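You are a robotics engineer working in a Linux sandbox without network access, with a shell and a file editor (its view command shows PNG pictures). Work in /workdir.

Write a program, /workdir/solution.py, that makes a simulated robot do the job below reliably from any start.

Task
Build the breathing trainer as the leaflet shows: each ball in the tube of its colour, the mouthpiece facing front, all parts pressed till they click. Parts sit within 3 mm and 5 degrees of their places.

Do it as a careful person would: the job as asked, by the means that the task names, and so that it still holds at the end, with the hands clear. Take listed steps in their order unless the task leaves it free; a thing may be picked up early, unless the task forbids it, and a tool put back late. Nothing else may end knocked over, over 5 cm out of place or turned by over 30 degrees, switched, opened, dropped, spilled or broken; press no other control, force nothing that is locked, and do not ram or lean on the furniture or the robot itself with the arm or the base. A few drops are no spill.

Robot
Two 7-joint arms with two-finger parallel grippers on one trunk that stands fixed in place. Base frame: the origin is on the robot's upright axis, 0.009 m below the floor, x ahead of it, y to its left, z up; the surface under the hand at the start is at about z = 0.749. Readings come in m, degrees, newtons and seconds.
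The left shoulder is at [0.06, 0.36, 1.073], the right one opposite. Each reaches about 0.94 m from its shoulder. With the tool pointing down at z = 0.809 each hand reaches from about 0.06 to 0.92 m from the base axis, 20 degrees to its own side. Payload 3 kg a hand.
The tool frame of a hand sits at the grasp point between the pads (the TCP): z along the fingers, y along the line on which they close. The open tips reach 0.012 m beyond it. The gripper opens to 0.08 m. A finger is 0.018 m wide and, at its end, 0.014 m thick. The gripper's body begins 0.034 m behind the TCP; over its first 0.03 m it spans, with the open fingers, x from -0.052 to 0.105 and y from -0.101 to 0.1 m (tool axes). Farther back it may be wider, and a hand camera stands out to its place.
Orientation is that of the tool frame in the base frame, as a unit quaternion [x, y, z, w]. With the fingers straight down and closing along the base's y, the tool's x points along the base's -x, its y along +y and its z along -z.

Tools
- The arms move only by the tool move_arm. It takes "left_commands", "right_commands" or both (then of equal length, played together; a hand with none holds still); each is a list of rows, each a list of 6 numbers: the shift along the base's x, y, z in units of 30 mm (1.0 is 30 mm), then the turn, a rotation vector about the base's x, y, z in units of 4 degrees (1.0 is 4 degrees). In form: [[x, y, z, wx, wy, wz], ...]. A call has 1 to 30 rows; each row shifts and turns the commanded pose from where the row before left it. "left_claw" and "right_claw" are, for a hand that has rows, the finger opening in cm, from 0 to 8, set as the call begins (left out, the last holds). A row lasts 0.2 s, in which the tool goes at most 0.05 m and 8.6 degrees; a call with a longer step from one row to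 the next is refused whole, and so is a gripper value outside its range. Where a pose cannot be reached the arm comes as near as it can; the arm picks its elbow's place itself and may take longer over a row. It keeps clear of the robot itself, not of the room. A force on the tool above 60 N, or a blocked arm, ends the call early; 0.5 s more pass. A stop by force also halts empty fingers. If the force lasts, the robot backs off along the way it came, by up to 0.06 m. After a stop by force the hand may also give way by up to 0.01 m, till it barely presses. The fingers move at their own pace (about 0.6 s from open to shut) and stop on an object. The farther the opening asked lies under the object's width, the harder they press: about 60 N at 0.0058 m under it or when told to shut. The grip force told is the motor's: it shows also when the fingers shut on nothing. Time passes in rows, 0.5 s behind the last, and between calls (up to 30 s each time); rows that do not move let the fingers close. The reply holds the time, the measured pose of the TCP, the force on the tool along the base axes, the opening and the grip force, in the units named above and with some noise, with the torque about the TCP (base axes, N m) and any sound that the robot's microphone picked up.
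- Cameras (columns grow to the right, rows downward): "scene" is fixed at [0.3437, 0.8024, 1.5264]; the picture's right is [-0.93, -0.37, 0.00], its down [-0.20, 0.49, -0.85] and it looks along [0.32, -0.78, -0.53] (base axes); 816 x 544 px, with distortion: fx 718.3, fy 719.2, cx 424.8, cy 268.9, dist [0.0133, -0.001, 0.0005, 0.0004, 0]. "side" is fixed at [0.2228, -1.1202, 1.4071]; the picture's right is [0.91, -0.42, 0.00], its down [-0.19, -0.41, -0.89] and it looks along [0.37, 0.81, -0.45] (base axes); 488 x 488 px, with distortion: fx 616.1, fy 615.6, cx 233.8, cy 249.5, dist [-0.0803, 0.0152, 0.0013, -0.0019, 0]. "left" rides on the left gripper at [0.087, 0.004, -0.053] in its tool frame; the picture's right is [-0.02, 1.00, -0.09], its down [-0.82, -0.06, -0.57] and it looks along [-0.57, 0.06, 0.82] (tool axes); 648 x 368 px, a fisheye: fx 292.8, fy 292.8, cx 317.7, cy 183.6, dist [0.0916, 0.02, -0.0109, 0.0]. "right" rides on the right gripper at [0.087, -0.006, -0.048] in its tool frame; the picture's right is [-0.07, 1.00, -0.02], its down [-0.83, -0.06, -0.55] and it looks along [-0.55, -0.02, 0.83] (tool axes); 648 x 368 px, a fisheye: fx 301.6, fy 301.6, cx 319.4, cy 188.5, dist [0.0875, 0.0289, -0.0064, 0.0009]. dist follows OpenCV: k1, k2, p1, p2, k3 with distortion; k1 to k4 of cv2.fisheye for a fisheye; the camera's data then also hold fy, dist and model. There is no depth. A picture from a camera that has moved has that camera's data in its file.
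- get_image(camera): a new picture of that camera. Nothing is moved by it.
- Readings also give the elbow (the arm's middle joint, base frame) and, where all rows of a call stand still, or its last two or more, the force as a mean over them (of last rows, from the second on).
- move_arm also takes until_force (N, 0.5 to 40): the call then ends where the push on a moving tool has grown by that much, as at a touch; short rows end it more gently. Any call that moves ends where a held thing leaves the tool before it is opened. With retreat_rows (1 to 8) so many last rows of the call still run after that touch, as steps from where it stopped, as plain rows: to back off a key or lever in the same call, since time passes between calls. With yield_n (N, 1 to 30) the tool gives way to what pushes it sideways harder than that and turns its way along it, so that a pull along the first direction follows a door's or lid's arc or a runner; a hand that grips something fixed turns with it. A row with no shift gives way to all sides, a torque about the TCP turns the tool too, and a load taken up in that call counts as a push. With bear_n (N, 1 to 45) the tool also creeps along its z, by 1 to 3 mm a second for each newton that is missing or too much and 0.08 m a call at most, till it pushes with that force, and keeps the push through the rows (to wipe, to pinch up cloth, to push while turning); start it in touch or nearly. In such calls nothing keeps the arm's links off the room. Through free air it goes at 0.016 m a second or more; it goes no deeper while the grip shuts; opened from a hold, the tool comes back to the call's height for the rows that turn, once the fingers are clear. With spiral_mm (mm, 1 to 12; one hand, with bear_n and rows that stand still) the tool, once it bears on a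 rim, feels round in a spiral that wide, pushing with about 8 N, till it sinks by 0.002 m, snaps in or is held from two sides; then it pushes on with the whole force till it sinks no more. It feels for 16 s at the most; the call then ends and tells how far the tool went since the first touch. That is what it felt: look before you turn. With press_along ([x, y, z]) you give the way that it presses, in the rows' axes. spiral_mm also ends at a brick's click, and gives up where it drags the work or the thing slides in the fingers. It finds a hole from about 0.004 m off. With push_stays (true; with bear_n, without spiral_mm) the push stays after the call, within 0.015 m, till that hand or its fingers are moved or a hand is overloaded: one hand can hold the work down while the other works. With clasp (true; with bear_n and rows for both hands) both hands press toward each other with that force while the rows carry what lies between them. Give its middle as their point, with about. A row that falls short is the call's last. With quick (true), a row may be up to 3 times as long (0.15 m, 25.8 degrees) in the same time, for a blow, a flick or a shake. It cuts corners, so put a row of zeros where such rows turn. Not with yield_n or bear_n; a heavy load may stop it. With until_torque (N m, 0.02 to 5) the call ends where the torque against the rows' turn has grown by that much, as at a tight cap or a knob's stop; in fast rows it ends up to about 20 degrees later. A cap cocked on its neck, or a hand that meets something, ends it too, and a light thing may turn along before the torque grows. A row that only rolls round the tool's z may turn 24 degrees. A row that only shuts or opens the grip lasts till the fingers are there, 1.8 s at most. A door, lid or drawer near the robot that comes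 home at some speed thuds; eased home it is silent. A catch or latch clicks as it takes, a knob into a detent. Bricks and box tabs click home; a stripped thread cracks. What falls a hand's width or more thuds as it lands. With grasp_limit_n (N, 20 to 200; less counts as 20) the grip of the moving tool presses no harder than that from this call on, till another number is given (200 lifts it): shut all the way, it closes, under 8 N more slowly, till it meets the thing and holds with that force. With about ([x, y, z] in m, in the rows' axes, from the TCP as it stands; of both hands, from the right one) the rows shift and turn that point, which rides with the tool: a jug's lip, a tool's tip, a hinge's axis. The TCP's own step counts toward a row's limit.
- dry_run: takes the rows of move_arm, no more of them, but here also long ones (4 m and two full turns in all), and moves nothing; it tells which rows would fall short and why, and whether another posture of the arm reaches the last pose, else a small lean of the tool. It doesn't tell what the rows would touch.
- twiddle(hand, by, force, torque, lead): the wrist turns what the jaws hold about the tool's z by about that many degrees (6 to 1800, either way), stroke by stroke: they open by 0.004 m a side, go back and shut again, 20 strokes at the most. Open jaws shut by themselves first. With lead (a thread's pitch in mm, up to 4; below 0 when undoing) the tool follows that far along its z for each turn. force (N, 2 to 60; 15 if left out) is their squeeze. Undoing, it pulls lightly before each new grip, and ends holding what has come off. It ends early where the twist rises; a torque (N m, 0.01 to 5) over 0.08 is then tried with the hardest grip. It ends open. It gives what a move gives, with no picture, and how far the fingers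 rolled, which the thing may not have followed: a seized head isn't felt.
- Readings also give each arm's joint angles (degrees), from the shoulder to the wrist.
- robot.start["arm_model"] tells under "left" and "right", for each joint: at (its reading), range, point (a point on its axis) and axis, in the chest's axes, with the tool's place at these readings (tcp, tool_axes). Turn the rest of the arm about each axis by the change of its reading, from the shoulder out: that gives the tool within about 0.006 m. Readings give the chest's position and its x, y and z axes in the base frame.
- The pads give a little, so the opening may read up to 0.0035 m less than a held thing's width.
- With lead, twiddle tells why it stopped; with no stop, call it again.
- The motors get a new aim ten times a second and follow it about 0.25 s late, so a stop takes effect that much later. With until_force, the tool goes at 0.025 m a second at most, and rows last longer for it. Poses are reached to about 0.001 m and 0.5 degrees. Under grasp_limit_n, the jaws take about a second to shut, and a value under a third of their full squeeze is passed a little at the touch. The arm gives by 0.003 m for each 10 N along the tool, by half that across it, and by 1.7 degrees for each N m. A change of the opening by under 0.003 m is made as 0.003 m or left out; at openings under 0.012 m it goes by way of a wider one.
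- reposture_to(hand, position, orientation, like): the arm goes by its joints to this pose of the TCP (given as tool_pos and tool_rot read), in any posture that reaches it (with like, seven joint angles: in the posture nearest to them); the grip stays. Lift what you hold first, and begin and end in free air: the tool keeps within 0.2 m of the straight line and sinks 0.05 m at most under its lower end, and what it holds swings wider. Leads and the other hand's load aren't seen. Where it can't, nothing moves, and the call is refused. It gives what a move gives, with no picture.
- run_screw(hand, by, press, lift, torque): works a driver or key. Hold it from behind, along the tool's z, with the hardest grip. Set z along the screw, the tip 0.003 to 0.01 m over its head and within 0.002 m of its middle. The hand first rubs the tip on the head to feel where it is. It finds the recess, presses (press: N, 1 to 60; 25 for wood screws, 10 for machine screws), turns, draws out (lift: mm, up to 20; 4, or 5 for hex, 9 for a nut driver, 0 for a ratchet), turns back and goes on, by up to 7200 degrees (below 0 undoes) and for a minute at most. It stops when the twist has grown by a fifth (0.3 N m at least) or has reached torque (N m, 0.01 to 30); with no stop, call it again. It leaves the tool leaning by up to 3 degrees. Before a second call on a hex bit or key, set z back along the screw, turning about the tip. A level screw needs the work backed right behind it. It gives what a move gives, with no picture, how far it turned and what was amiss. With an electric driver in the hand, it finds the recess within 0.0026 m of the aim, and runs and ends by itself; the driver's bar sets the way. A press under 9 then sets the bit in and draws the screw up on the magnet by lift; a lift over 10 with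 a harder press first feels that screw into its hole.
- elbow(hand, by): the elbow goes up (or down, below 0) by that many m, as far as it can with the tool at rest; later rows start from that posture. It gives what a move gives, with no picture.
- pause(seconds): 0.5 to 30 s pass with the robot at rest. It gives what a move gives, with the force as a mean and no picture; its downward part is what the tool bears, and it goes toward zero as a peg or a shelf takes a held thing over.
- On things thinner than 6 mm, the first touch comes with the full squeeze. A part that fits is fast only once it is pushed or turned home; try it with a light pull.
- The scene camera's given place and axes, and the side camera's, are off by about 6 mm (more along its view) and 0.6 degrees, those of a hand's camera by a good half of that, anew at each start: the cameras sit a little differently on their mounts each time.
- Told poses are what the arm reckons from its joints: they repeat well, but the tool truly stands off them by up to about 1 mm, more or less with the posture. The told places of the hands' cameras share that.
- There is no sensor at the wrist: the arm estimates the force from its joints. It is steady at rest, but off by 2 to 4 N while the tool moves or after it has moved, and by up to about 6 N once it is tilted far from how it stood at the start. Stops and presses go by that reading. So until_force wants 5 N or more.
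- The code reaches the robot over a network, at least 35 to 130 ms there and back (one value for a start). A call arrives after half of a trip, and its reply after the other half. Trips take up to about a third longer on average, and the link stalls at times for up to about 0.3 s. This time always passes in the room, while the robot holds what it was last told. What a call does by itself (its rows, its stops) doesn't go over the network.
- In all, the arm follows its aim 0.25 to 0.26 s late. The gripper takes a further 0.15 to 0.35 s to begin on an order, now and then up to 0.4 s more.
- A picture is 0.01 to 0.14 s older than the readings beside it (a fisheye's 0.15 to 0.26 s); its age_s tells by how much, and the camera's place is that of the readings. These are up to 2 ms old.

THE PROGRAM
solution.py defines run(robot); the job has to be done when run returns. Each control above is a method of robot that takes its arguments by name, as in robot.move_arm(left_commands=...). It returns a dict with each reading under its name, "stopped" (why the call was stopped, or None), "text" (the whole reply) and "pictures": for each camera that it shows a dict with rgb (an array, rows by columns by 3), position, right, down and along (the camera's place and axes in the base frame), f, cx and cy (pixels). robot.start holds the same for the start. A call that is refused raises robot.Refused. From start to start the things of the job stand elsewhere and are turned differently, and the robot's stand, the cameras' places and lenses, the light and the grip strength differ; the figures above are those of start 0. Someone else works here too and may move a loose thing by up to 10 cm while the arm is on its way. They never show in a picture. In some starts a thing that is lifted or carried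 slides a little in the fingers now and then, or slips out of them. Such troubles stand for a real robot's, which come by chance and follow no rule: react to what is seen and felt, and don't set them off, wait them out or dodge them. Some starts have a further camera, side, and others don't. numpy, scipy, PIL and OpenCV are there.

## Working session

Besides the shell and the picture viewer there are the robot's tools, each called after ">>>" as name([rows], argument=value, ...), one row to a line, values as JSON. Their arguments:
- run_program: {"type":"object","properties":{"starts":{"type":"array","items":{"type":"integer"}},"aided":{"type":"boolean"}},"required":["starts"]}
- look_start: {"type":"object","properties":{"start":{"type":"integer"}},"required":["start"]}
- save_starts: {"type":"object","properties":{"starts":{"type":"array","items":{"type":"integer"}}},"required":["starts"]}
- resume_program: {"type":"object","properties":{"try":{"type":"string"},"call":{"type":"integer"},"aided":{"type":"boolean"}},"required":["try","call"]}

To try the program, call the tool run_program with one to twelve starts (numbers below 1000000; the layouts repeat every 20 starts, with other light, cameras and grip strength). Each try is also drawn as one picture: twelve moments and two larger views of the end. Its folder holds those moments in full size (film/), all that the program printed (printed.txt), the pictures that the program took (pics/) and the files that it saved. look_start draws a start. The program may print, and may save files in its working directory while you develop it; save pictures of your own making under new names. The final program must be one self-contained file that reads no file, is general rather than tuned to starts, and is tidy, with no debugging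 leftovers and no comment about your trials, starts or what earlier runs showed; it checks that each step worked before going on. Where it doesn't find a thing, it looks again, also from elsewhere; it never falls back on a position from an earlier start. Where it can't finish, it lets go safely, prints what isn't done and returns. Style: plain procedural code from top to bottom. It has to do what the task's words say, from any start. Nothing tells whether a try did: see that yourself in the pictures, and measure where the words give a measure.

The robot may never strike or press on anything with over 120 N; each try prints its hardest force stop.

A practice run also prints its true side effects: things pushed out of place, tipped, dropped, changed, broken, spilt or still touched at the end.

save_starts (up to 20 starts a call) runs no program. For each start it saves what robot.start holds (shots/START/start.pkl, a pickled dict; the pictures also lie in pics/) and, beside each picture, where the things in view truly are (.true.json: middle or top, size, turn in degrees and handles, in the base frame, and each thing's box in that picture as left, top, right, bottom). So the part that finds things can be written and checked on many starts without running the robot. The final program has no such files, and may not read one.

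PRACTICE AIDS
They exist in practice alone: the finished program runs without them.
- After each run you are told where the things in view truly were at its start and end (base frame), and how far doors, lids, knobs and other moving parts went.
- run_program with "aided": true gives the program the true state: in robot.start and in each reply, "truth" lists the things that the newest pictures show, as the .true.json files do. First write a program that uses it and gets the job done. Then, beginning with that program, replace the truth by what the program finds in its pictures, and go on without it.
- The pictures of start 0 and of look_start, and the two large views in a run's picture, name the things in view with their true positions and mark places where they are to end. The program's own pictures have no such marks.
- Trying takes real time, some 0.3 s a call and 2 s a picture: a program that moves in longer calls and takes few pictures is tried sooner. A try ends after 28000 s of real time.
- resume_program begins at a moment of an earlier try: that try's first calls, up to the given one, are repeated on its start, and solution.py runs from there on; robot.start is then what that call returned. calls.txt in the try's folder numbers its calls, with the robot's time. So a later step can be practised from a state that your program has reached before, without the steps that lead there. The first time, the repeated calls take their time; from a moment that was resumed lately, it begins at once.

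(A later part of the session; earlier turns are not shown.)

```bash
cd /workdir && wc -l src/*.py dev/harness.py && cat src/p1_basics.py src/p2*.py
```

```text
   77 src/p1_basics.py
  226 src/p2_models.py
  366 src/p3_vision.py
  148 src/p4_arms.py
  165 src/p5_room.py
  236 src/p6_find.py
  195 src/p7_plan.py
  226 src/p8_handle.py
  260 src/p9_build.py
   66 dev/harness.py
 1965 total
"""Builds the breathing trainer: tubes, balls, top, filter and mouthpiece, in the leaflet's order.

Parts are found by colour and measured by fitting their outlines in the hand cameras' pictures.
Lengths are in metres, angles in degrees, poses are 4 x 4 matrices in the base frame.
"""
import cv2
import numpy as np
from scipy import ndimage
from scipy.spatial import ConvexHull, cKDTree
from scipy.spatial.transform import Rotation

HANDS = ("left", "right")
OTHER = {"left": "right", "right": "left"}
SIDE = {"left": 1.0, "right": -1.0}
COLOURS = ("red", "yellow", "green")
EX, EY, UP = np.eye(3)
FINGERS_DOWN = np.diag([-1.0, 1.0, -1.0])


class Setback(Exception):
    """A step did not work as planned."""


# ---------------------------------------------------------------- geometry

def unit(v):
    v = np.asarray(v, float)
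    return v / (np.linalg.norm(v, axis=-1, keepdims=True) + 1e-12)


def turn(axis, degrees):
    return Rotation.from_rotvec(np.radians(degrees) * np.asarray(axis, float)).as_matrix()


def frame(rotation=np.eye(3), position=(0.0, 0.0, 0.0)):
    pose = np.eye(4)
    pose[:3, :3] = rotation
    pose[:3, 3] = position
    return pose


def shifted(pose, by):
    pose = np.array(pose)
    pose[..., :3, 3] += by
    return pose


def apply(pose, points):
    return np.asarray(points, float) @ pose[:3, :3].T + pose[:3, 3]


def unapply(pose, points):
    return (np.asarray(points, float) - pose[:3, 3]) @ pose[:3, :3]


def angle_between(a, b):
    return np.degrees(np.arccos(np.clip(np.sum(unit(a) * unit(b), axis=-1), -1, 1)))


def heading(v):
    return np.degrees(np.arctan2(v[..., 1], v[..., 0]))


def wrap(degrees):
    return (degrees + 180.0) % 360.0 - 180.0


def swing(a, b):
    """The least rotation that takes direction a to direction b."""
    axis = np.cross(a, b)
    if np.linalg.norm(axis) < 1e-9:
        axis = np.cross(a, [0.6, 0.8, 0.0])
    return turn(unit(axis), angle_between(a, b))


def ramp(x, low, high):
    return np.clip((x - low) / (high - low), 0.0, 1.0)


# ---------------------------------------------------------------- part shapes (drawn in mm, at scale 1)

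# Hue, its tolerance, and the saturations over which a paint's match rises and falls again.
PAINTS = {
    "red": (0, 13, 0.28, 0.50, 2.0, 3.0),
    "yellow": (47, 9, 0.45, 0.68, 2.0, 3.0),
    "green": (126, 25, 0.22, 0.45, 2.0, 3.0),
    "blue": (206, 12, 0.22, 0.48, 2.0, 3.0),
    "teal": (168, 16, 0.12, 0.28, 0.62, 0.8),
    "orange": (18, 9, 0.24, 0.45, 2.0, 3.0),
    "white": (0, 180, -2.0, -1.0, 0.10, 0.30),
    "clear": (0, 180, -2.0, -1.0, 0.07, 0.19),
    "dark": (0, 180, -2.0, -1.0, 0.35, 0.6),
}
PAINT = {name: k for k, name in enumerate(PAINTS)}
PAINT_TABLE = np.array(list(PAINTS.values()), np.float32)
SMOOTH, CREASE, PRINT = range(3)

PITCH, ROW_Y, POST_Y, PORT_Y = 43.0, 14.2, 43.2, -35.6  # places on the base; its front is -y
DECK, POST_TOP, PORT_TOP = 24.0, 115.0, 38.0
TUBE_RADIUS, TUBE_LENGTH, BALL_RADIUS, FILTER_HEIGHT = 14.5, 105.0, 10.5, 48.0
SEATS = {"tube": (ROW_Y, 10.0, 14.0), "ball": (ROW_Y, 20.5, 105.0), "top": (ROW_Y + 10.0, 107.0, 8.0),
         "filter": (PORT_Y, DECK, 14.0), "mouthpiece": (PORT_Y, 58.0, 14.0)}  # y, z and depth
SPOUT = frame(turn(EX, 55.0), (0.0, 0.0, 24.6))


def circle(radius, z, x=0.0, y=0.0, count=32):
    a = np.arange(count) * 2 * np.pi / count
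    return np.stack([x + radius * np.cos(a), y + radius * np.sin(a), np.full(count, z)], 1)


def lathe(profile, x=0.0, y=0.0):
    return np.vstack([circle(radius, z, x, y) for radius, z in profile])


def sphere(radius, z):
    a = np.radians(np.arange(-82.5, 83, 15))
    return lathe(zip(1.005 * radius * np.cos(a), z + 1.005 * radius * np.sin(a)))


def slab(length, width, height, radius=8.0):
    a = np.radians([90 * corner + 22.5 * k for corner in range(4) for k in range(5)])
    x = np.repeat([1, -1, -1, 1], 5) * (length / 2 - radius) + radius * np.cos(a)
    y = np.repeat([1, 1, -1, -1], 5) * (width / 2 - radius) + radius * np.sin(a)
    return np.vstack([np.stack([x, y, np.full(20, z)], 1) for z in (0.0, height)])


def spout_oval(half_width, half_height, along):
    return apply(SPOUT, circle(1.0, along) * [half_width, half_height, 1.0])


def strokes(a, b, face1, face2, outward, kind, paint):
    """Cuts edges into short strokes that can be looked for in a picture."""
    count = np.ceil(np.linalg.norm(b - a, axis=1) / 1.6).astype(int)
    edge = np.repeat(np.arange(len(a)), count)
    index = np.arange(len(edge)) - np.repeat(np.cumsum(count) - count, count)
    step = (b - a)[edge] / count[edge, None]
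    return {"at": a[edge] + step * (index[:, None] + 0.5), "step": step, "face1": face1[edge],
            "face2": face2[edge], "outward": outward[edge], "kind": kind[edge],
            "paint": np.full(len(edge), PAINT[paint])}


def solid(points, paint):
    """A convex piece: its edges, its bounding planes and points on its skin."""
    hull = ConvexHull(points)
    normals = hull.equations[:, :3]
    face, neighbour = np.repeat(np.arange(len(normals)), 3), hull.neighbors.ravel()
    a, b = (points[hull.simplices[:, order].ravel()] for order in ([1, 2, 0], [2, 0, 1]))
    bend = angle_between(normals[face], normals[neighbour])
    real = (face < neighbour) & (bend > 0.1)
    face1, face2 = normals[face[real]], normals[neighbour[real]]
    edges = strokes(a[real], b[real], face1, face2, face1 + face2, np.where(bend[real] > 36, CREASE, SMOOTH), paint)
    shares = np.array([(i, j, 40 - i - j) for i in range(41) for j in range(41 - i)]) / 40
    skin = (shares @ points[hull.simplices]).reshape(-1, 3)
    kept = np.unique(np.round(skin / 3.5), axis=0, return_index=True)[1]
    return {"edges": edges, "planes": np.unique(hull.equations.round(5), axis=0), "corners": points,
            "skin": skin[kept], "normals": normals[kept // len(shares)], "paint": paint}


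def printed(points, paint, normal=UP, hole=False):
    """A closed outline on a flat face, painted inside (outside for a hole)."""
    ahead, normals = np.roll(points, -1, 0), np.tile(normal, (len(points), 1))
    outward = ((points + ahead) / 2 - points.mean(0)) * (-1 if hole else 1)
    return {"edges": strokes(points, ahead, normals, normals, outward, np.full(len(points), PRINT), paint)}


def patch(piece, count=60):
    """Some of a piece's skin, to be checked for its paint."""
    chosen = np.random.default_rng(0).permutation(len(piece["skin"]))[:count]
    return piece["skin"][chosen], piece["normals"][chosen], piece["paint"]


def flat_patch(points, paint):
    return points, np.tile(UP, (len(points), 1)), paint


def shape(kind, pieces, patches, beacon, rests, round_about_z=False):
    """beacon: paint, place and radius of what shows from afar. rests: what points up as the part lies."""
    solids = [piece for piece in pieces if "planes" in piece]
    corners = np.vstack([piece["corners"] for piece in solids])
    middle = (corners.min(0) + corners.max(0)) / 2
    model = {key: np.concatenate([piece["edges"][key] for piece in pieces]) for key in pieces[0]["edges"]}
    return dict(model, type=kind, corners=corners, middle=middle, patches=patches, beacon=beacon,
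                radius=np.linalg.norm(corners - middle, axis=1).max(), rests=unit(rests), round=round_about_z,
                skin=np.vstack([piece["skin"] for piece in solids]),
                solids=[piece["planes"] for piece in solids],
                opaque=[piece["planes"] for piece in solids if piece["paint"] != "clear"])


def base_shape(order):
    pieces = [solid(slab(140, 112, DECK), "blue"),
              solid(lathe([(6, DECK), (6, POST_TOP - 1.5), (4.5, POST_TOP)], 0, POST_Y), "blue"),
              solid(lathe([(10.9, DECK), (10.9, PORT_TOP - 1.8), (9.1, PORT_TOP)], 0, PORT_Y), "blue"),
              printed(circle(8.1, PORT_TOP, 0, PORT_Y), "dark")]
    patches = [patch(pieces[0], 150), patch(pieces[1], 30)]
    for k, colour in enumerate(order):
        x = (k - 1) * PITCH
        pieces += [printed(circle(20.3, DECK + 0.1, x, ROW_Y), colour),
                   printed(circle(16.3, DECK + 0.1, x, ROW_Y), colour, hole=True)]
        patches.append(flat_patch(circle(18.3, DECK, x, ROW_Y, 16), colour))
    return shape("base", pieces, patches, ("blue", (0, 0, DECK), 60), [UP])


def top_shape(order):
    pieces = [solid(slab(128, 58, 18), "blue"), printed(circle(8, 0, 0, 19), "blue", -UP)]
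    patches = [patch(pieces[0], 150)]
    for k, colour in enumerate(order):
        middle = np.array([(k - 1) * PITCH, -11.5, 18.1])
        arrow = circle(11.5, 0, count=3) @ turn(UP, -90).T
        pieces += [printed(middle + arrow, colour), printed(circle(16.5, 0, middle[0], -10), "blue", -UP)]
        patches.append(flat_patch(middle + 0.4 * arrow, colour))
    return shape("top", pieces, patches, ("blue", (0, 0, 12), 35), [UP, -UP])


def tube_shape(colour):
    pieces = [solid(lathe([(TUBE_RADIUS + 0.1, 65.5), (TUBE_RADIUS + 0.1, 87.4)]), colour),
              solid(lathe([(TUBE_RADIUS - 0.3, 0), (TUBE_RADIUS - 0.3, TUBE_LENGTH)]), "clear")]
    return shape("tube", pieces, [patch(piece) for piece in pieces], (colour, (0, 0, 76.5), 14), [UP, EX, -UP], True)


def ball_shape(colour):
    piece = solid(sphere(BALL_RADIUS, 0), colour)
    return shape("ball", [piece], [patch(piece)], (colour, (0, 0, 0), 11), [UP], True)


def filter_shape():
    pieces = [solid(lathe([(24.1, 23), (24.1, 27)]), "orange"),
              solid(lathe([(14.3, 16), (24, 20), (24, 30), (11, 34)]), "white"),
              solid(lathe([(11, 34), (11, FILTER_HEIGHT - 1.5), (9.7, FILTER_HEIGHT)]), "white"),
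              solid(lathe([(14.3, 0), (14.3, 20)]), "white"),
              printed(circle(8.8, FILTER_HEIGHT), "white", hole=True)]
    patches = [(circle(24, 25), circle(1, 0), "orange"), patch(pieces[1]), patch(pieces[2], 20)]
    return shape("filter", pieces, patches, ("white", (0, 0, 28), 20), [UP, (0.9, 0, 0.44), (0.8, 0, -0.6), -UP], True)


def mouthpiece_shape():
    pieces = [solid(lathe([(14.3, 0), (14.3, 18), (11.5, 20.3)]), "teal"),
              solid(sphere(10.5, 23), "teal"),
              solid(np.vstack([spout_oval(9.9, 8.4, 0), spout_oval(12.6, 8.8, 14), spout_oval(13.9, 9.2, 30)]), "teal"),
              solid(np.vstack([spout_oval(14.7, 10.3, 29.5), spout_oval(14.7, 10.3, 32)]), "teal"),
              printed(spout_oval(11.8, 7.8, 32), "teal", SPOUT[:3, 2]),
              printed(circle(12.3, 0), "teal", -UP)]
    on_back = [turn(SPOUT[:3, 2], roll) @ turn(EX, 142) @ UP for roll in (0, -25, 25, -55, 55, -90, 90)]
    return shape("mouthpiece", pieces, [patch(pieces[k], 50) for k in (0, 2, 3)], ("teal", (0, -8, 25), 20), [UP] + on_back)


def scaled(model, scale):
    """A shape in metres, at this kit's size."""
    k = scale / 1000
    result = dict(model, **{key: model[key] * k for key in ("at", "step", "corners", "middle", "radius", "skin")})
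    for key in ("solids", "opaque"):
        result[key] = [planes * [1, 1, 1, k] for planes in model[key]]
    result["patches"] = [(points * k, normals, paint) for points, normals, paint in model["patches"]]
    paint, place, radius = model["beacon"]
    result["beacon"] = (paint, np.array(place) * k, radius * k)
    return result


def kit_shapes(order):
    """order: the sockets' colours from left to right."""
    shapes = {"base": base_shape(order), "top": top_shape(order)}
    shapes.update({colour + " tube": tube_shape(colour) for colour in COLOURS})
    shapes.update({"mouthpiece": mouthpiece_shape(), "filter": filter_shape()})
    shapes.update({colour + " ball": ball_shape(colour) for colour in COLOURS})
    return shapes


def set_scale(job, scale):
    job["scale"] = scale
    job["models"] = {name: scaled(model, scale) for name, model in job["shapes"].items()}


def resting(job, name, rotation, place):
    """The pose of a part that lies on the bench with its middle over a place."""
    model = job["models"][name]
    position = np.array([place[0], place[1], 0.0]) - rotation @ model["middle"]
    position[2] = job["bench"] - (model["corners"] @ rotation[2]).min()
    return frame(rotation, position)


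def middle_of(job, name):
    return apply(job["poses"][name], job["models"][name]["middle"])


def gap_to(job, name, points):
    """About how far points are outside a part."""
    local = unapply(job["poses"][name], points)
    return np.min([(local @ planes[:, :3].T + planes[:, 3]).max(-1) for planes in job["models"][name]["solids"]], 0)


def seat_of(job, name):
    """Where a part belongs on the base, and how deep it goes in."""
    colour, kind = name.split()[0], job["models"][name]["type"]
    x = PITCH * (job["order"].index(colour) - 1) if colour in COLOURS else 0.0
    y, z, depth = SEATS[kind]
    millimetre = job["scale"] / 1000
    return job["poses"]["base"] @ frame(position=np.array([x, y, z]) * millimetre), depth * millimetre


def set_pose(job, name, pose):
    """Notes a part's pose; what is fitted to the base goes with it."""
    job["poses"][name] = pose
    for fitted in job["fitted"]:
        job["poses"][fitted] = seat_of(job, fitted)[0]
```

```bash
cd /workdir && cat src/p3*.py src/p4*.py
```

```text
# ---------------------------------------------------------------- pictures

BENCH_COLOUR = np.array([0.68, 0.63, 0.56])
CELL = 0.004
GRID = np.stack(np.meshgrid(np.arange(0.36, 1.06, CELL), np.arange(-0.76, 0.68, CELL), indexing="ij"), -1)


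def make_view(job, camera, picture):
    """A picture with its camera's told pose, and where the hands were."""
    u, _, vt = np.linalg.svd(np.array([picture["right"], picture["down"], picture["along"]]).T)
    grain = cv2.Sobel(cv2.GaussianBlur(picture["rgb"].astype(np.float32), (0, 0), 0.6), -1, 1, 0) / 8
    return dict(picture, camera=camera, told=frame(u @ vt, picture["position"]),
                noise=max(0.5, np.percentile(np.linalg.norm(grain, axis=2), 40)),
                hands={hand: (tool_pose(job, hand), opening(job, hand)) for hand in HANDS})


def camera_pose(job, view):
    return view["told"] @ job["mounts"].get(view["camera"], np.eye(4))


def to_pixels(view, local):
    x, y, z = np.moveaxis(local, -1, 0)
    k = [float(value) for value in view["dist"]]
    if view["model"] == "fisheye":
        radius = np.sqrt(x * x + y * y) + 1e-9
        angle = np.arctan2(radius, z)
        square = np.minimum(angle * angle, 1.7)
        stretch = angle * (1 + square * (k[0] + square * (k[1] + square * (k[2] + square * k[3])))) / radius
        u, v = x * stretch, y * stretch
    else:
        x, y = x / np.maximum(z, 0.01), y / np.maximum(z, 0.01)
        square = np.minimum(x * x + y * y, 1.0)
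        stretch = 1 + square * (k[0] + square * (k[1] + square * k[4]))
        u = x * stretch + 2 * k[2] * x * y + k[3] * (square + 2 * x * x)
        v = y * stretch + 2 * k[3] * x * y + k[2] * (square + 2 * y * y)
    return np.stack([view["f"] * u + view["cx"], view["fy"] * v + view["cy"]], -1)


def project(job, view, points):
    return to_pixels(view, unapply(camera_pose(job, view), points))


def in_picture(view, pixels, border=2):
    height, width = view["rgb"].shape[:2]
    return ((pixels > border) & (pixels < np.array([width, height]) - 1 - border)).all(-1)


def colours_at(job, view, pixels):
    """Balanced colours at a two-dimensional array of pixels."""
    found = cv2.remap(view["rgb"], pixels.astype(np.float32), None, cv2.INTER_CUBIC)
    return found * job["gains"][view["camera"]]


def paint_match(colours, paint):
    """From 0 to 1, how well a two-dimensional array of colours fits a paint (or one paint a row)."""
    hue, saturation, value = np.moveaxis(cv2.cvtColor(colours.astype(np.float32), cv2.COLOR_RGB2HSV), -1, 0)
    middle, tolerance, rise0, rise1, fall0, fall1 = np.moveaxis(PAINT_TABLE[paint], -1, 0)[..., None]
    return (ramp(np.abs(wrap(hue - middle)), 1.7 * tolerance, tolerance) * ramp(value, 0.04, 0.1)
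            * ramp(saturation, rise0, rise1) * ramp(saturation, fall1, fall0))


def grid_at(height):
    return np.dstack([GRID, np.full(GRID.shape[:2], height)])


def cell_of(points):
    index = np.round((np.asarray(points)[..., :2] - GRID[0, 0]) / CELL).astype(int)
    return tuple(np.moveaxis(np.clip(index, 0, np.array(GRID.shape[:2]) - 1), -1, 0))


def balance_colours(job, views):
    """Sets each camera's gains so that the bench has the same colour in all of them."""
    points = grid_at(job["bench"])[(np.abs(GRID - [0.72, -0.05]) < [0.14, 0.35]).all(-1)]
    for camera in {view["camera"] for view in views}:
        seen = []
        for view in views:
            if view["camera"] == camera:
                pixels = project(job, view, points)
                column, row = pixels[in_picture(view, pixels)].astype(int).T
                seen.append(view["rgb"][row, column] + 1.0)
        seen = np.vstack(seen)
        level = np.median(seen.mean(1))
        usable = seen[seen.max(1) <= max(248, np.percentile(seen.max(1), 50))]
        tint = usable / usable.mean(1, keepdims=True)
        usual = np.median(tint[np.ptp(tint, axis=1) < 0.45], 0)
        job["gains"][camera] = (BENCH_COLOUR / (level * usual)).astype(np.float32)


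def behind(planes, eye, points, margin):
    """Which points a convex body, grown by a margin, hides from an eye."""
    height, slope = planes[:, :3] @ eye + planes[:, 3] - margin, (points - eye) @ planes[:, :3].T
    cut = -height / np.where(np.abs(slope) < 1e-12, 1e-12, slope)
    return np.where(slope < 0, cut, 0).max(1, initial=0) < np.where(slope >= 0, cut, 1).min(1, initial=1)


def behind_hands(job, view, points):
    eye, hidden = camera_pose(job, view)[:3, 3], np.zeros(len(points), bool)
    for hand, (tool, width) in view["hands"].items():
        start = unapply(tool, eye)
        way = unapply(tool, points) - start + 1e-12
        low, high = hand_boxes(job, hand, width)
        for k in range(FINGER_BOXES if hand == view["camera"] else len(low)):
            a, b = (low[k] - 0.001 - start) / way, (high[k] + 0.001 - start) / way
            hidden |= np.minimum(a, b).max(1, initial=0) < np.maximum(a, b).min(1, initial=1)
    return hidden


def behind_parts(job, view, points, but):
    eye, hidden = camera_pose(job, view)[:3, 3], np.zeros(len(points), bool)
    rays = unit(points - eye)
    for name, pose in job["poses"].items():
        if name != but:
            model = job["models"][name]
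            near = np.linalg.norm(np.cross(rays, middle_of(job, name) - eye), axis=1) < model["radius"] + 0.002
            for planes in model["opaque"] if near.any() else []:
                hidden[near] |= behind(planes, unapply(pose, eye), unapply(pose, points[near]), 0.0005)
    return hidden


# ---------------------------------------------------------------- fitting outlines

def outline(job, view, name, pose):
    """A part's visible strokes, about one to three pixels: their indices, points and weights."""
    model = job["models"][name]
    eye = unapply(pose, camera_pose(job, view)[:3, 3])
    front1, front2 = (np.sum((eye - model["at"]) * model[key], 1) > 0 for key in ("face1", "face2"))
    index = np.nonzero((front1 != front2) | (front1 & (model["kind"] != SMOOTH)))[0]
    sight = model["at"][index] - eye
    length = view["f"] * np.linalg.norm(np.cross(model["step"][index], sight), axis=1) / np.sum(sight ** 2, 1)
    index = index[np.diff(np.floor(np.cumsum(np.minimum(length / 2.5, 1.0))), prepend=0) > 0]
    index = index[in_picture(view, project(job, view, apply(pose, model["at"][index])), 4)]
    for planes in model["opaque"]:
        index = index[~behind(planes, eye, model["at"][index], -0.00025)]
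    points = apply(pose, model["at"][index])
    shown = ~(behind_hands(job, view, points) | behind_parts(job, view, points, name))
    return index[shown], points[shown], (front1 & front2 & (model["kind"] == CREASE))[index[shown]]


def find_edges(job, view, name, pose, reach):
    """Looks across each stroke of an outline for edges: their offsets in pixels and how likely each is."""
    model, eye = job["models"][name], camera_pose(job, view)[:3, 3]
    index, points, inner = outline(job, view, name, pose)
    if len(index) < 6:
        return None
    along = unit(model["step"][index] @ pose[:3, :3].T)
    across = unit(np.cross(along, points - eye))
    across *= np.where(np.sum(across * (model["outward"][index] @ pose[:3, :3].T), 1) < 0, -1, 1)[:, None]
    pixels, ahead, aside = project(job, view, np.array([points, points + 1e-4 * along, points + 1e-4 * across]))
    tangent = unit(ahead - pixels)
    normal = tangent[:, ::-1] * [1, -1]
    gain = np.sum(normal * (aside - pixels), 1) / 1e-4
    normal *= np.sign(gain)[:, None]

    steps = np.arange(-reach - 2, reach + 2.1, 0.5)
    lines = pixels[:, None] + steps[:, None] * normal[:, None]
    profile = sum(colours_at(job, view, lines + k * tangent[:, None]) for k in (-1, 0, 1)) / 3
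    slope = ndimage.gaussian_filter1d(profile / job["gains"][view["camera"]], 1.2, axis=1, order=1)
    slope = 2 * np.linalg.norm(slope, axis=2)
    before, here, after = slope[:, 3:-5], slope[:, 4:-4], slope[:, 5:-3]
    offsets = steps[4:-4] + np.clip(0.25 * (before - after) / np.minimum(before - 2 * here + after, -1e-6), -0.3, 0.3)
    strength = ((here > before) & (here >= after)) * ramp(here / view["noise"], 2.0, 6.0)
    strength *= ramp(here / (ndimage.maximum_filter1d(slope, 11, axis=1)[:, 4:-4] + 1e-6), 0.15, 0.6)

    paint = model["paint"][index]
    match = paint_match(profile, paint)
    inside, outside = match[:, 1:-7], match[:, 7:-1]
    coloured = np.where(inner[:, None], 0.4 * inside * outside, np.maximum(inside - outside, 0.25 * inside)) + 0.02
    plain = 0.15 + 0.35 * np.maximum(inside, ramp(inside - outside, 0.0, 0.5))
    likely = strength * np.where((paint >= PAINT["white"])[:, None], plain, coloured)
    return {"points": points, "pull": across * np.abs(gain)[:, None], "offsets": offsets, "likely": likely,
            "paint": paint, "view": view}


def edges_in(job, views, name, pose, reach):
    return list(filter(None, (find_edges(job, view, name, pose, reach) for view in views)))


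def agreement(job, name, pose, views):
    """From 0 to 1, how much of an outline lies on fitting edges; each paint counts about alike."""
    found = edges_in(job, views, name, pose, 3)
    if not found:
        return 0.0
    likely, offsets, pull, paint = (np.concatenate([edges[key] for edges in found])
                                    for key in ("likely", "offsets", "pull", "paint"))
    slack = np.maximum(1.0, 0.0006 * np.linalg.norm(pull, axis=1, keepdims=True))
    hits = (ramp(likely, 0.02, 0.25) * ramp(np.abs(offsets) / slack, 1.8, 0.6)).max(1)
    weight = np.bincount(paint)[paint] ** -0.5
    return float(np.sum(hits * weight) / (np.sum(weight) + 0.5))


def small_motion(x):
    return frame(turn(x[3:], 1.0), x[:3])


def motion_columns(edges, about):
    """Pixels that each stroke moves per unit of shift and turn in a frame's axes."""
    lever = np.radians(np.cross(edges["points"] - about[:3, 3], edges["pull"]))
    return np.hstack([edges["pull"] @ about[:3, :3], lever @ about[:3, :3]])


def solve_edges(found, columns, spread, so_far, reach):
    """The change that brings strokes onto their likeliest edges, held back by the prior's spread."""
    offsets, likely = (np.vstack([edges[key] for edges in found]) for key in ("offsets", "likely"))
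    best = np.argsort(-likely, axis=1)[:, :4]
    offsets, likely = np.take_along_axis(offsets, best, 1), np.take_along_axis(likely, best, 1)
    change = np.zeros(len(spread))
    for blur in np.geomspace(0.6 * reach, max(0.5, 0.15 * reach), 8):
        belief = likely * np.exp(-0.5 * ((offsets - (columns @ change)[:, None]) / blur) ** 2)
        belief /= belief.sum(1, keepdims=True) + 0.15
        normal = columns.T @ (columns * belief.sum(1)[:, None]) + np.diag(spread ** -2.0)
        change = np.linalg.solve(normal, columns.T @ (belief * offsets).sum(1) - so_far / spread ** 2)
    return change


def fit(job, name, guess, views, about, spread, reaches=(7, 4, 2)):
    """Refines a pose. spread: how far it may shift and turn in the frame about. Gives pose and agreement."""
    pose, total = guess, np.zeros(6)
    for reach in reaches:
        found = edges_in(job, views, name, pose, reach)
        if not found:
            return guess, 0.0
        columns = np.vstack([motion_columns(edges, about) for edges in found])
        total += solve_edges(found, columns, np.array(spread, float), total, reach)
        pose = about @ small_motion(total) @ np.linalg.inv(about) @ guess
    return pose, agreement(job, name, pose, views)


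def fit_on_bench(job, name, guess, views, reaches=(7, 4, 2)):
    model = job["models"][name]
    rocks = model["type"] in ("mouthpiece", "filter") and abs(guess[2, 2]) < 0.97
    rise = 0.01 if model["type"] == "ball" else 0.002 if rocks else 0.0005
    tilt = 20.0 if rocks else 0.05
    spin = 0.01 if model["round"] and abs(guess[2, 2]) > 0.97 else 20.0
    about = frame(position=apply(guess, model["middle"]))
    return fit(job, name, guess, views, about, (0.02, 0.02, rise, tilt, tilt, spin), reaches)


def calibrate(job, views, reaches, rise):
    """Fits the base, the kit's scale and the hand cameras' seats together. rise: the doubt in the bench's height."""
    seat = [0.002] * 3 + [0.2] * 3
    spread = np.array([0.02, 0.02, rise, 0.02, 0.02, 10.0, 0.05] + seat + seat)
    total = np.zeros(len(spread))
    for reach in reaches:
        pose = job["poses"]["base"]
        found = edges_in(job, views, "base", pose, reach)
        columns = np.vstack([np.hstack(
            [motion_columns(edges, pose), np.sum(edges["pull"] * (edges["points"] - pose[:3, 3]), 1)[:, None]]
            + [-motion_columns(edges, camera_pose(job, edges["view"])) * (edges["view"]["camera"] == hand)
               for hand in HANDS]) for edges in found])
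        change = solve_edges(found, columns, spread, total, reach)
        total += change
        job["poses"]["base"] = pose @ small_motion(change[:6] * [1, 1, 1, 0, 0, 1])
        set_scale(job, job["scale"] * (1 + change[6]))
        for hand, part in zip(HANDS, (change[7:13], change[13:])):
            job["mounts"][hand] = job["mounts"][hand] @ small_motion(part)
    job["bench"] = job["poses"]["base"][2, 3]


# ---------------------------------------------------------------- searching for parts

def paint_score(job, name, poses, views):
    """For each pose, how well the pictures show the part's paints where it would have them."""
    scores = []
    for points, normals, paint in job["models"][name]["patches"]:
        placed = points @ poses[:, :3, :3].transpose(0, 2, 1) + poses[:, None, :3, 3]
        facing = normals @ poses[:, :3, :3].transpose(0, 2, 1)
        good, seen = 0.3, 1.0
        for view in views:
            pixels = project(job, view, placed)
            toward = np.sum(facing * unit(camera_pose(job, view)[:3, 3] - placed), -1)
            shown = in_picture(view, pixels) & (toward > 0.15)
            good = good + np.sum(shown * paint_match(colours_at(job, view, pixels), PAINT[paint]), 1)
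            seen = seen + shown.sum(1)
        scores.append(good / seen)
    return np.mean(scores, 0)


def plan_view(job, view, height):
    """A picture laid on a level plane, and which cells of it the camera saw."""
    points = grid_at(height)
    pixels = project(job, view, points)
    coarse = points[::3, ::3]
    hidden = behind_hands(job, view, coarse.reshape(-1, 3)).reshape(coarse.shape[:2])
    hidden = np.kron(hidden, np.ones((3, 3), bool))[:GRID.shape[0], :GRID.shape[1]]
    return colours_at(job, view, pixels), in_picture(view, pixels) & ~hidden


def paint_spots(job, views, paint, height, radius, count):
    """The places at a height where most pictures show a blot of a paint."""
    total, seen = 0.0, 0.5
    for view in views:
        colours, shown = plan_view(job, view, height)
        match = paint_match(colours, PAINT[paint]) * (colours.min(2) ** 2 if paint == "white" else 1)
        total, seen = total + shown * match, seen + shown
    share = total / seen
    blot = cv2.GaussianBlur(share, (0, 0), 0.7 * radius / CELL) - cv2.GaussianBlur(share, (0, 0), 1.4 * radius / CELL)
    peaks = (blot == ndimage.maximum_filter(blot, int(2 * radius / CELL) + 1)) & (blot > max(0.003, 0.08 * blot.max()))
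    return grid_at(height)[peaks][np.argsort(-blot[peaks])[:count]]


def best_views(job, views, point, count):
    """Near pictures of a point from unlike directions."""
    points = point[None]
    views = [view for view in views
             if in_picture(view, project(job, view, point), 15) and not behind_hands(job, view, points)[0]]
    sights = [camera_pose(job, view)[:3, 3] - point for view in views]
    costs, chosen = np.array([np.linalg.norm(sight) / view["f"] for sight, view in zip(sights, views)]), []
    for _ in range(min(count, len(views))):
        k = costs.argmin()
        chosen.append(views[k])
        costs *= 1 + 0.6 * ramp(angle_between(np.array(sights), sights[k]), 35, 5)
        costs[k] = np.inf
    return chosen


def guesses_at(job, name, rest, spot, views):
    """The likeliest few poses of a part that rests in one way with its beacon near a spot."""
    model = job["models"][name]
    _, beacon, radius = model["beacon"]
    yaws = [0] if model["round"] and abs(rest[2]) > 0.97 else range(0, 360, 10)
    steps = np.linspace(-1, 1, 3 if radius < 0.022 and len(yaws) > 1 else 5) * min(0.3 * radius, 0.009)
    jitter = np.array([(x, y, 0) for x in steps for y in steps])
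    poses = []
    for yaw in yaws:
        pose = resting(job, name, turn(UP, yaw) @ swing(rest, UP), spot)
        pose[:2, 3] += (spot - apply(pose, beacon))[:2]
        if model["type"] == "ball":
            pose[2, 3] = spot[2]
        poses.append(shifted(np.tile(pose, (len(jitter), 1, 1)), jitter))
    scores = paint_score(job, name, np.vstack(poses), views).reshape(len(yaws), -1)
    best = scores.max(1)
    peaks = np.nonzero(best == ndimage.maximum_filter1d(best, 5, mode="wrap"))[0]
    return [(best[k], poses[k][scores[k].argmax()], views) for k in peaks[np.argsort(-best[peaks])[:3]]]


def rated(job, name, guess, views):
    """A guess fitted on the bench, and its merit: how well outline and paints agree with the pictures."""
    pose, agreed = fit_on_bench(job, name, guess, views)
    beside = [shifted(pose, 0.02 * way) for way in (0, EX, -EX, EY, -EY)]
    painted = paint_score(job, name, np.array(beside), views)
    if job["models"][name]["type"] == "ball":
        agreed *= ramp(painted[1:].mean(), 0.7, 0.25)  # not part of a larger thing of its colour
    return agreed * (0.5 + 0.5 * ramp(painted[0], 0.15, 0.45)), pose


def search(job, name, views, near=None, within=np.inf):
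    """Looks for a loose part in pictures. Gives merits and poses, the likeliest first."""
    model, guesses, spots = job["models"][name], [], {}
    paint, beacon, radius = model["beacon"]
    for rest in model["rests"]:
        height = apply(resting(job, name, swing(rest, UP), (0, 0)), beacon)[2] + 0.005 * (model["type"] == "ball")
        level = round((height - job["bench"]) / 0.02)
        if level not in spots:
            found = [spot for spot in paint_spots(job, views, paint, height, radius, 40)
                     if (near is None or np.linalg.norm((spot - near)[:2]) < within)
                     and min(np.linalg.norm((spot - arm["point"][0])[:2]) for arm in job["arms"].values()) < 0.95
                     and all(gap_to(job, other, spot) > 0 for other in job["poses"] if other != name)]
            spots[level] = found[:10 if paint == "white" else 5]
        for spot in spots[level]:
            close = best_views(job, views, spot, 4)
            guesses += guesses_at(job, name, rest, spot, close) if close else []
    guesses.sort(key=lambda guess: -guess[0])
    upright, others = ([guess for guess in guesses if (guess[1][2, 2] > 0.97) == wanted] for wanted in (True, False))
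    return sorted((rated(job, name, pose, close) for _, pose, close in upright[:8] + others[:10]), key=lambda fit: -fit[0])


# ---------------------------------------------------------------- arm kinematics

def read_arm(start, hand):
    arm = {key: np.array(value, float) for key, value in start["arm_model"][hand].items()}
    chest = frame(np.array(start["chest axes"]).T, start["chest position"])
    arm["point"] = apply(chest, arm["point"])
    arm["axis"] = unit(arm["axis"] @ chest[:3, :3].T)
    arm["tool"] = chest @ frame(arm["tool_axes"].T, arm["tcp"])
    arm["low"], arm["high"] = arm["range"][:, 0] + 4.0, arm["range"][:, 1] - 4.0
    arm["low"][3] = 32.0  # the elbow is stretched here
    return arm


def forward(arm, joints):
    """Tool poses, joint axes and joint points for rows of joint angles."""
    rotation, offset = np.tile(np.eye(3), (len(joints), 1, 1)), np.zeros((len(joints), 3))
    axes, points = [], []
    for axis, point, angle in zip(arm["axis"], arm["point"], np.radians(joints - arm["at"]).T):
        axes.append(rotation @ axis)
        points.append(rotation @ point + offset)
        cross, angle = np.cross(np.eye(3), axis), angle[:, None, None]
        rotation = rotation @ (np.eye(3) + np.sin(angle) * cross + (1 - np.cos(angle)) * (cross @ cross))
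        offset = points[-1] - rotation @ point
    moved = np.tile(np.eye(4), (len(joints), 1, 1))
    moved[:, :3, :3], moved[:, :3, 3] = rotation, offset
    return moved @ arm["tool"], np.stack(axes, 1), np.stack(points, 1)


def lean_of(tools):
    return angle_between(-UP, tools[..., :3, 2])


def yaw_of(tools):
    """The turn about the vertical that is left when a tool's lean is taken back."""
    lean = unit(np.cross(-UP, tools[..., :3, 2])) * lean_of(tools)[..., None]
    return heading(-(turn(lean, -1.0) @ tools[..., :3, :3])[..., 0])


def tool_rotation(yaw, pitch=0.0):
    """Fingers down and the camera looking toward yaw; pitch swings the fingers that way."""
    return turn(UP, yaw) @ turn(EY, -pitch) @ FINGERS_DOWN


def shoulder_to_wrist(arm, tools):
    return tools[..., :3, 3] - 0.207 * tools[..., :3, 2] - arm["point"][0]


def inverse(job, hand, tools):
    """Elbow-up joint angles for tool poses, and each posture's strain (inf where out of reach)."""
    arm, tools = job["arms"][hand], np.reshape(tools, (-1, 4, 4))
    joints, strain = np.tile([0.0, 30, 0, 95, 0, 55, 0], (len(tools), 1)), np.full(len(tools), np.inf)
    near = np.linalg.norm(shoulder_to_wrist(arm, tools), axis=1) < 0.81
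    if not near.any():
        return joints, strain
    goal, q = tools[near], joints[near]
    bearing = heading(shoulder_to_wrist(arm, goal))
    q[:, 0] = -SIDE[hand] * bearing
    q[:, 6] = wrap(SIDE[hand] * (yaw_of(goal) - bearing) + 45) - 45
    for k in range(36):
        q = np.clip(q, arm["low"], arm["high"])
        now, axes, points = forward(arm, q)
        twist = Rotation.from_matrix(goal[:, :3, :3] @ now[:, :3, :3].transpose(0, 2, 1)).as_rotvec()
        error = np.hstack([goal[:, :3, 3] - now[:, :3, 3], 0.3 * twist])
        columns = np.concatenate([np.cross(axes, now[:, None, :3, 3] - points), 0.3 * axes], 2)
        pull = (columns @ error[..., None])[..., 0]
        free = ~(((q <= arm["low"]) & (pull < 0)) | ((q >= arm["high"]) & (pull > 0)))
        columns = columns * free[..., None]
        rows = columns.transpose(0, 2, 1)
        relax = -np.radians(q) * [0, 0, 0.3, 0, 0.1, 0, 0] * (k < 20)
        wanted = error[..., None] - rows @ relax[..., None]
        step = relax + (columns @ np.linalg.solve(rows @ columns + 2e-4 * np.eye(6), wanted))[..., 0]
        q = q + np.degrees(step / np.maximum(1, np.abs(step).max(1, keepdims=True) / 0.35))
    room = np.minimum(q - arm["low"], arm["high"] - q)
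    effort = (ramp(room, 25, 0) ** 2).sum(1) + ramp(np.abs(q[:, 4]), 60, 150) + ramp(np.abs(q[:, 2]), 40, 90)
    reached = (np.linalg.norm(error, axis=1) < 0.0008) & (points[:, 3, 2] > arm["point"][0, 2] - 0.09)
    joints[near], strain[near] = q, np.where(reached, effort, np.inf)
    return joints, strain


# ---------------------------------------------------------------- robot calls

def call(job, control, **arguments):
    """Uses a control, and keeps track of the readings, of clicks and of what the hands hold."""
    reply = getattr(job["robot"], control)(**arguments)
    job["reading"] = dict(job["reading"], **reply)
    job["clicks"] += any(sound in str(reply.get("heard")) for sound in ("snap", "click"))
    for hand, hold in job["held"].items():
        job["poses"][hold["name"]] = tool_pose(job, hand) @ hold["pose"]
    return reply


def tool_pose(job, hand):
    reading = job["reading"]
    return frame(Rotation.from_quat(reading[hand + "_tool_rot"]).as_matrix(), reading[hand + "_tool_pos"])


def joint_angles(job, hand):
    return np.array(job["reading"][hand + "_joint angles"])


def opening(job, hand):
    return job["reading"][hand + "_grip_width"]


def upward_force(job, hand):
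    return job["reading"][hand + "_ft_force"][2]


def rows_along(start, path, pace):
    rows = []
    for goal in path:
        way = goal[:3, 3] - start[:3, 3]
        twist = Rotation.from_matrix(goal[:3, :3] @ start[:3, :3].T).as_rotvec(degrees=True)
        count = int(max(np.linalg.norm(way) / pace, np.linalg.norm(twist) / 8.0)) + 1
        rows += [(np.append(way / 0.03, twist / 4.0) / count).tolist()] * count
        start = goal
    return rows


def move(job, hand, path, pace=0.03, **options):
    """Moves the tool through poses. Tells whether it got through without a stop."""
    rows = rows_along(tool_pose(job, hand), path, pace)
    for first in range(0, len(rows), 30):
        if call(job, "move_arm", **{hand + "_commands": rows[first:first + 30]}, **options)["stopped"]:
            return False
    return True


def in_reach(job, hand, path):
    """Asks the arm whether it can follow a path from its present posture."""
    path = [path[k] for k in np.unique(np.linspace(0, len(path) - 1, 30).round().astype(int))]
    rows = []
    for a, b in zip([tool_pose(job, hand)] + path, path):
        twist = Rotation.from_matrix(b[:3, :3] @ a[:3, :3].T).as_rotvec(degrees=True)
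        rows.append(np.append((b[:3, 3] - a[:3, 3]) / 0.03, twist / 4.0).tolist())
    return "fall short" not in call(job, "dry_run", **{hand + "_commands": rows})["text"]


def set_fingers(job, hand, width, **options):
    centimetres = float(np.clip(100 * width, 0.0, 8.0))
    call(job, "move_arm", **{hand + "_commands": [[0.0] * 6], hand + "_claw": centimetres}, **options)


def take_picture(job, camera):
    call(job, "pause", seconds=0.8)  # a picture is older than the readings beside it
    return make_view(job, camera, call(job, "get_image", camera=camera)["pictures"][camera])
```

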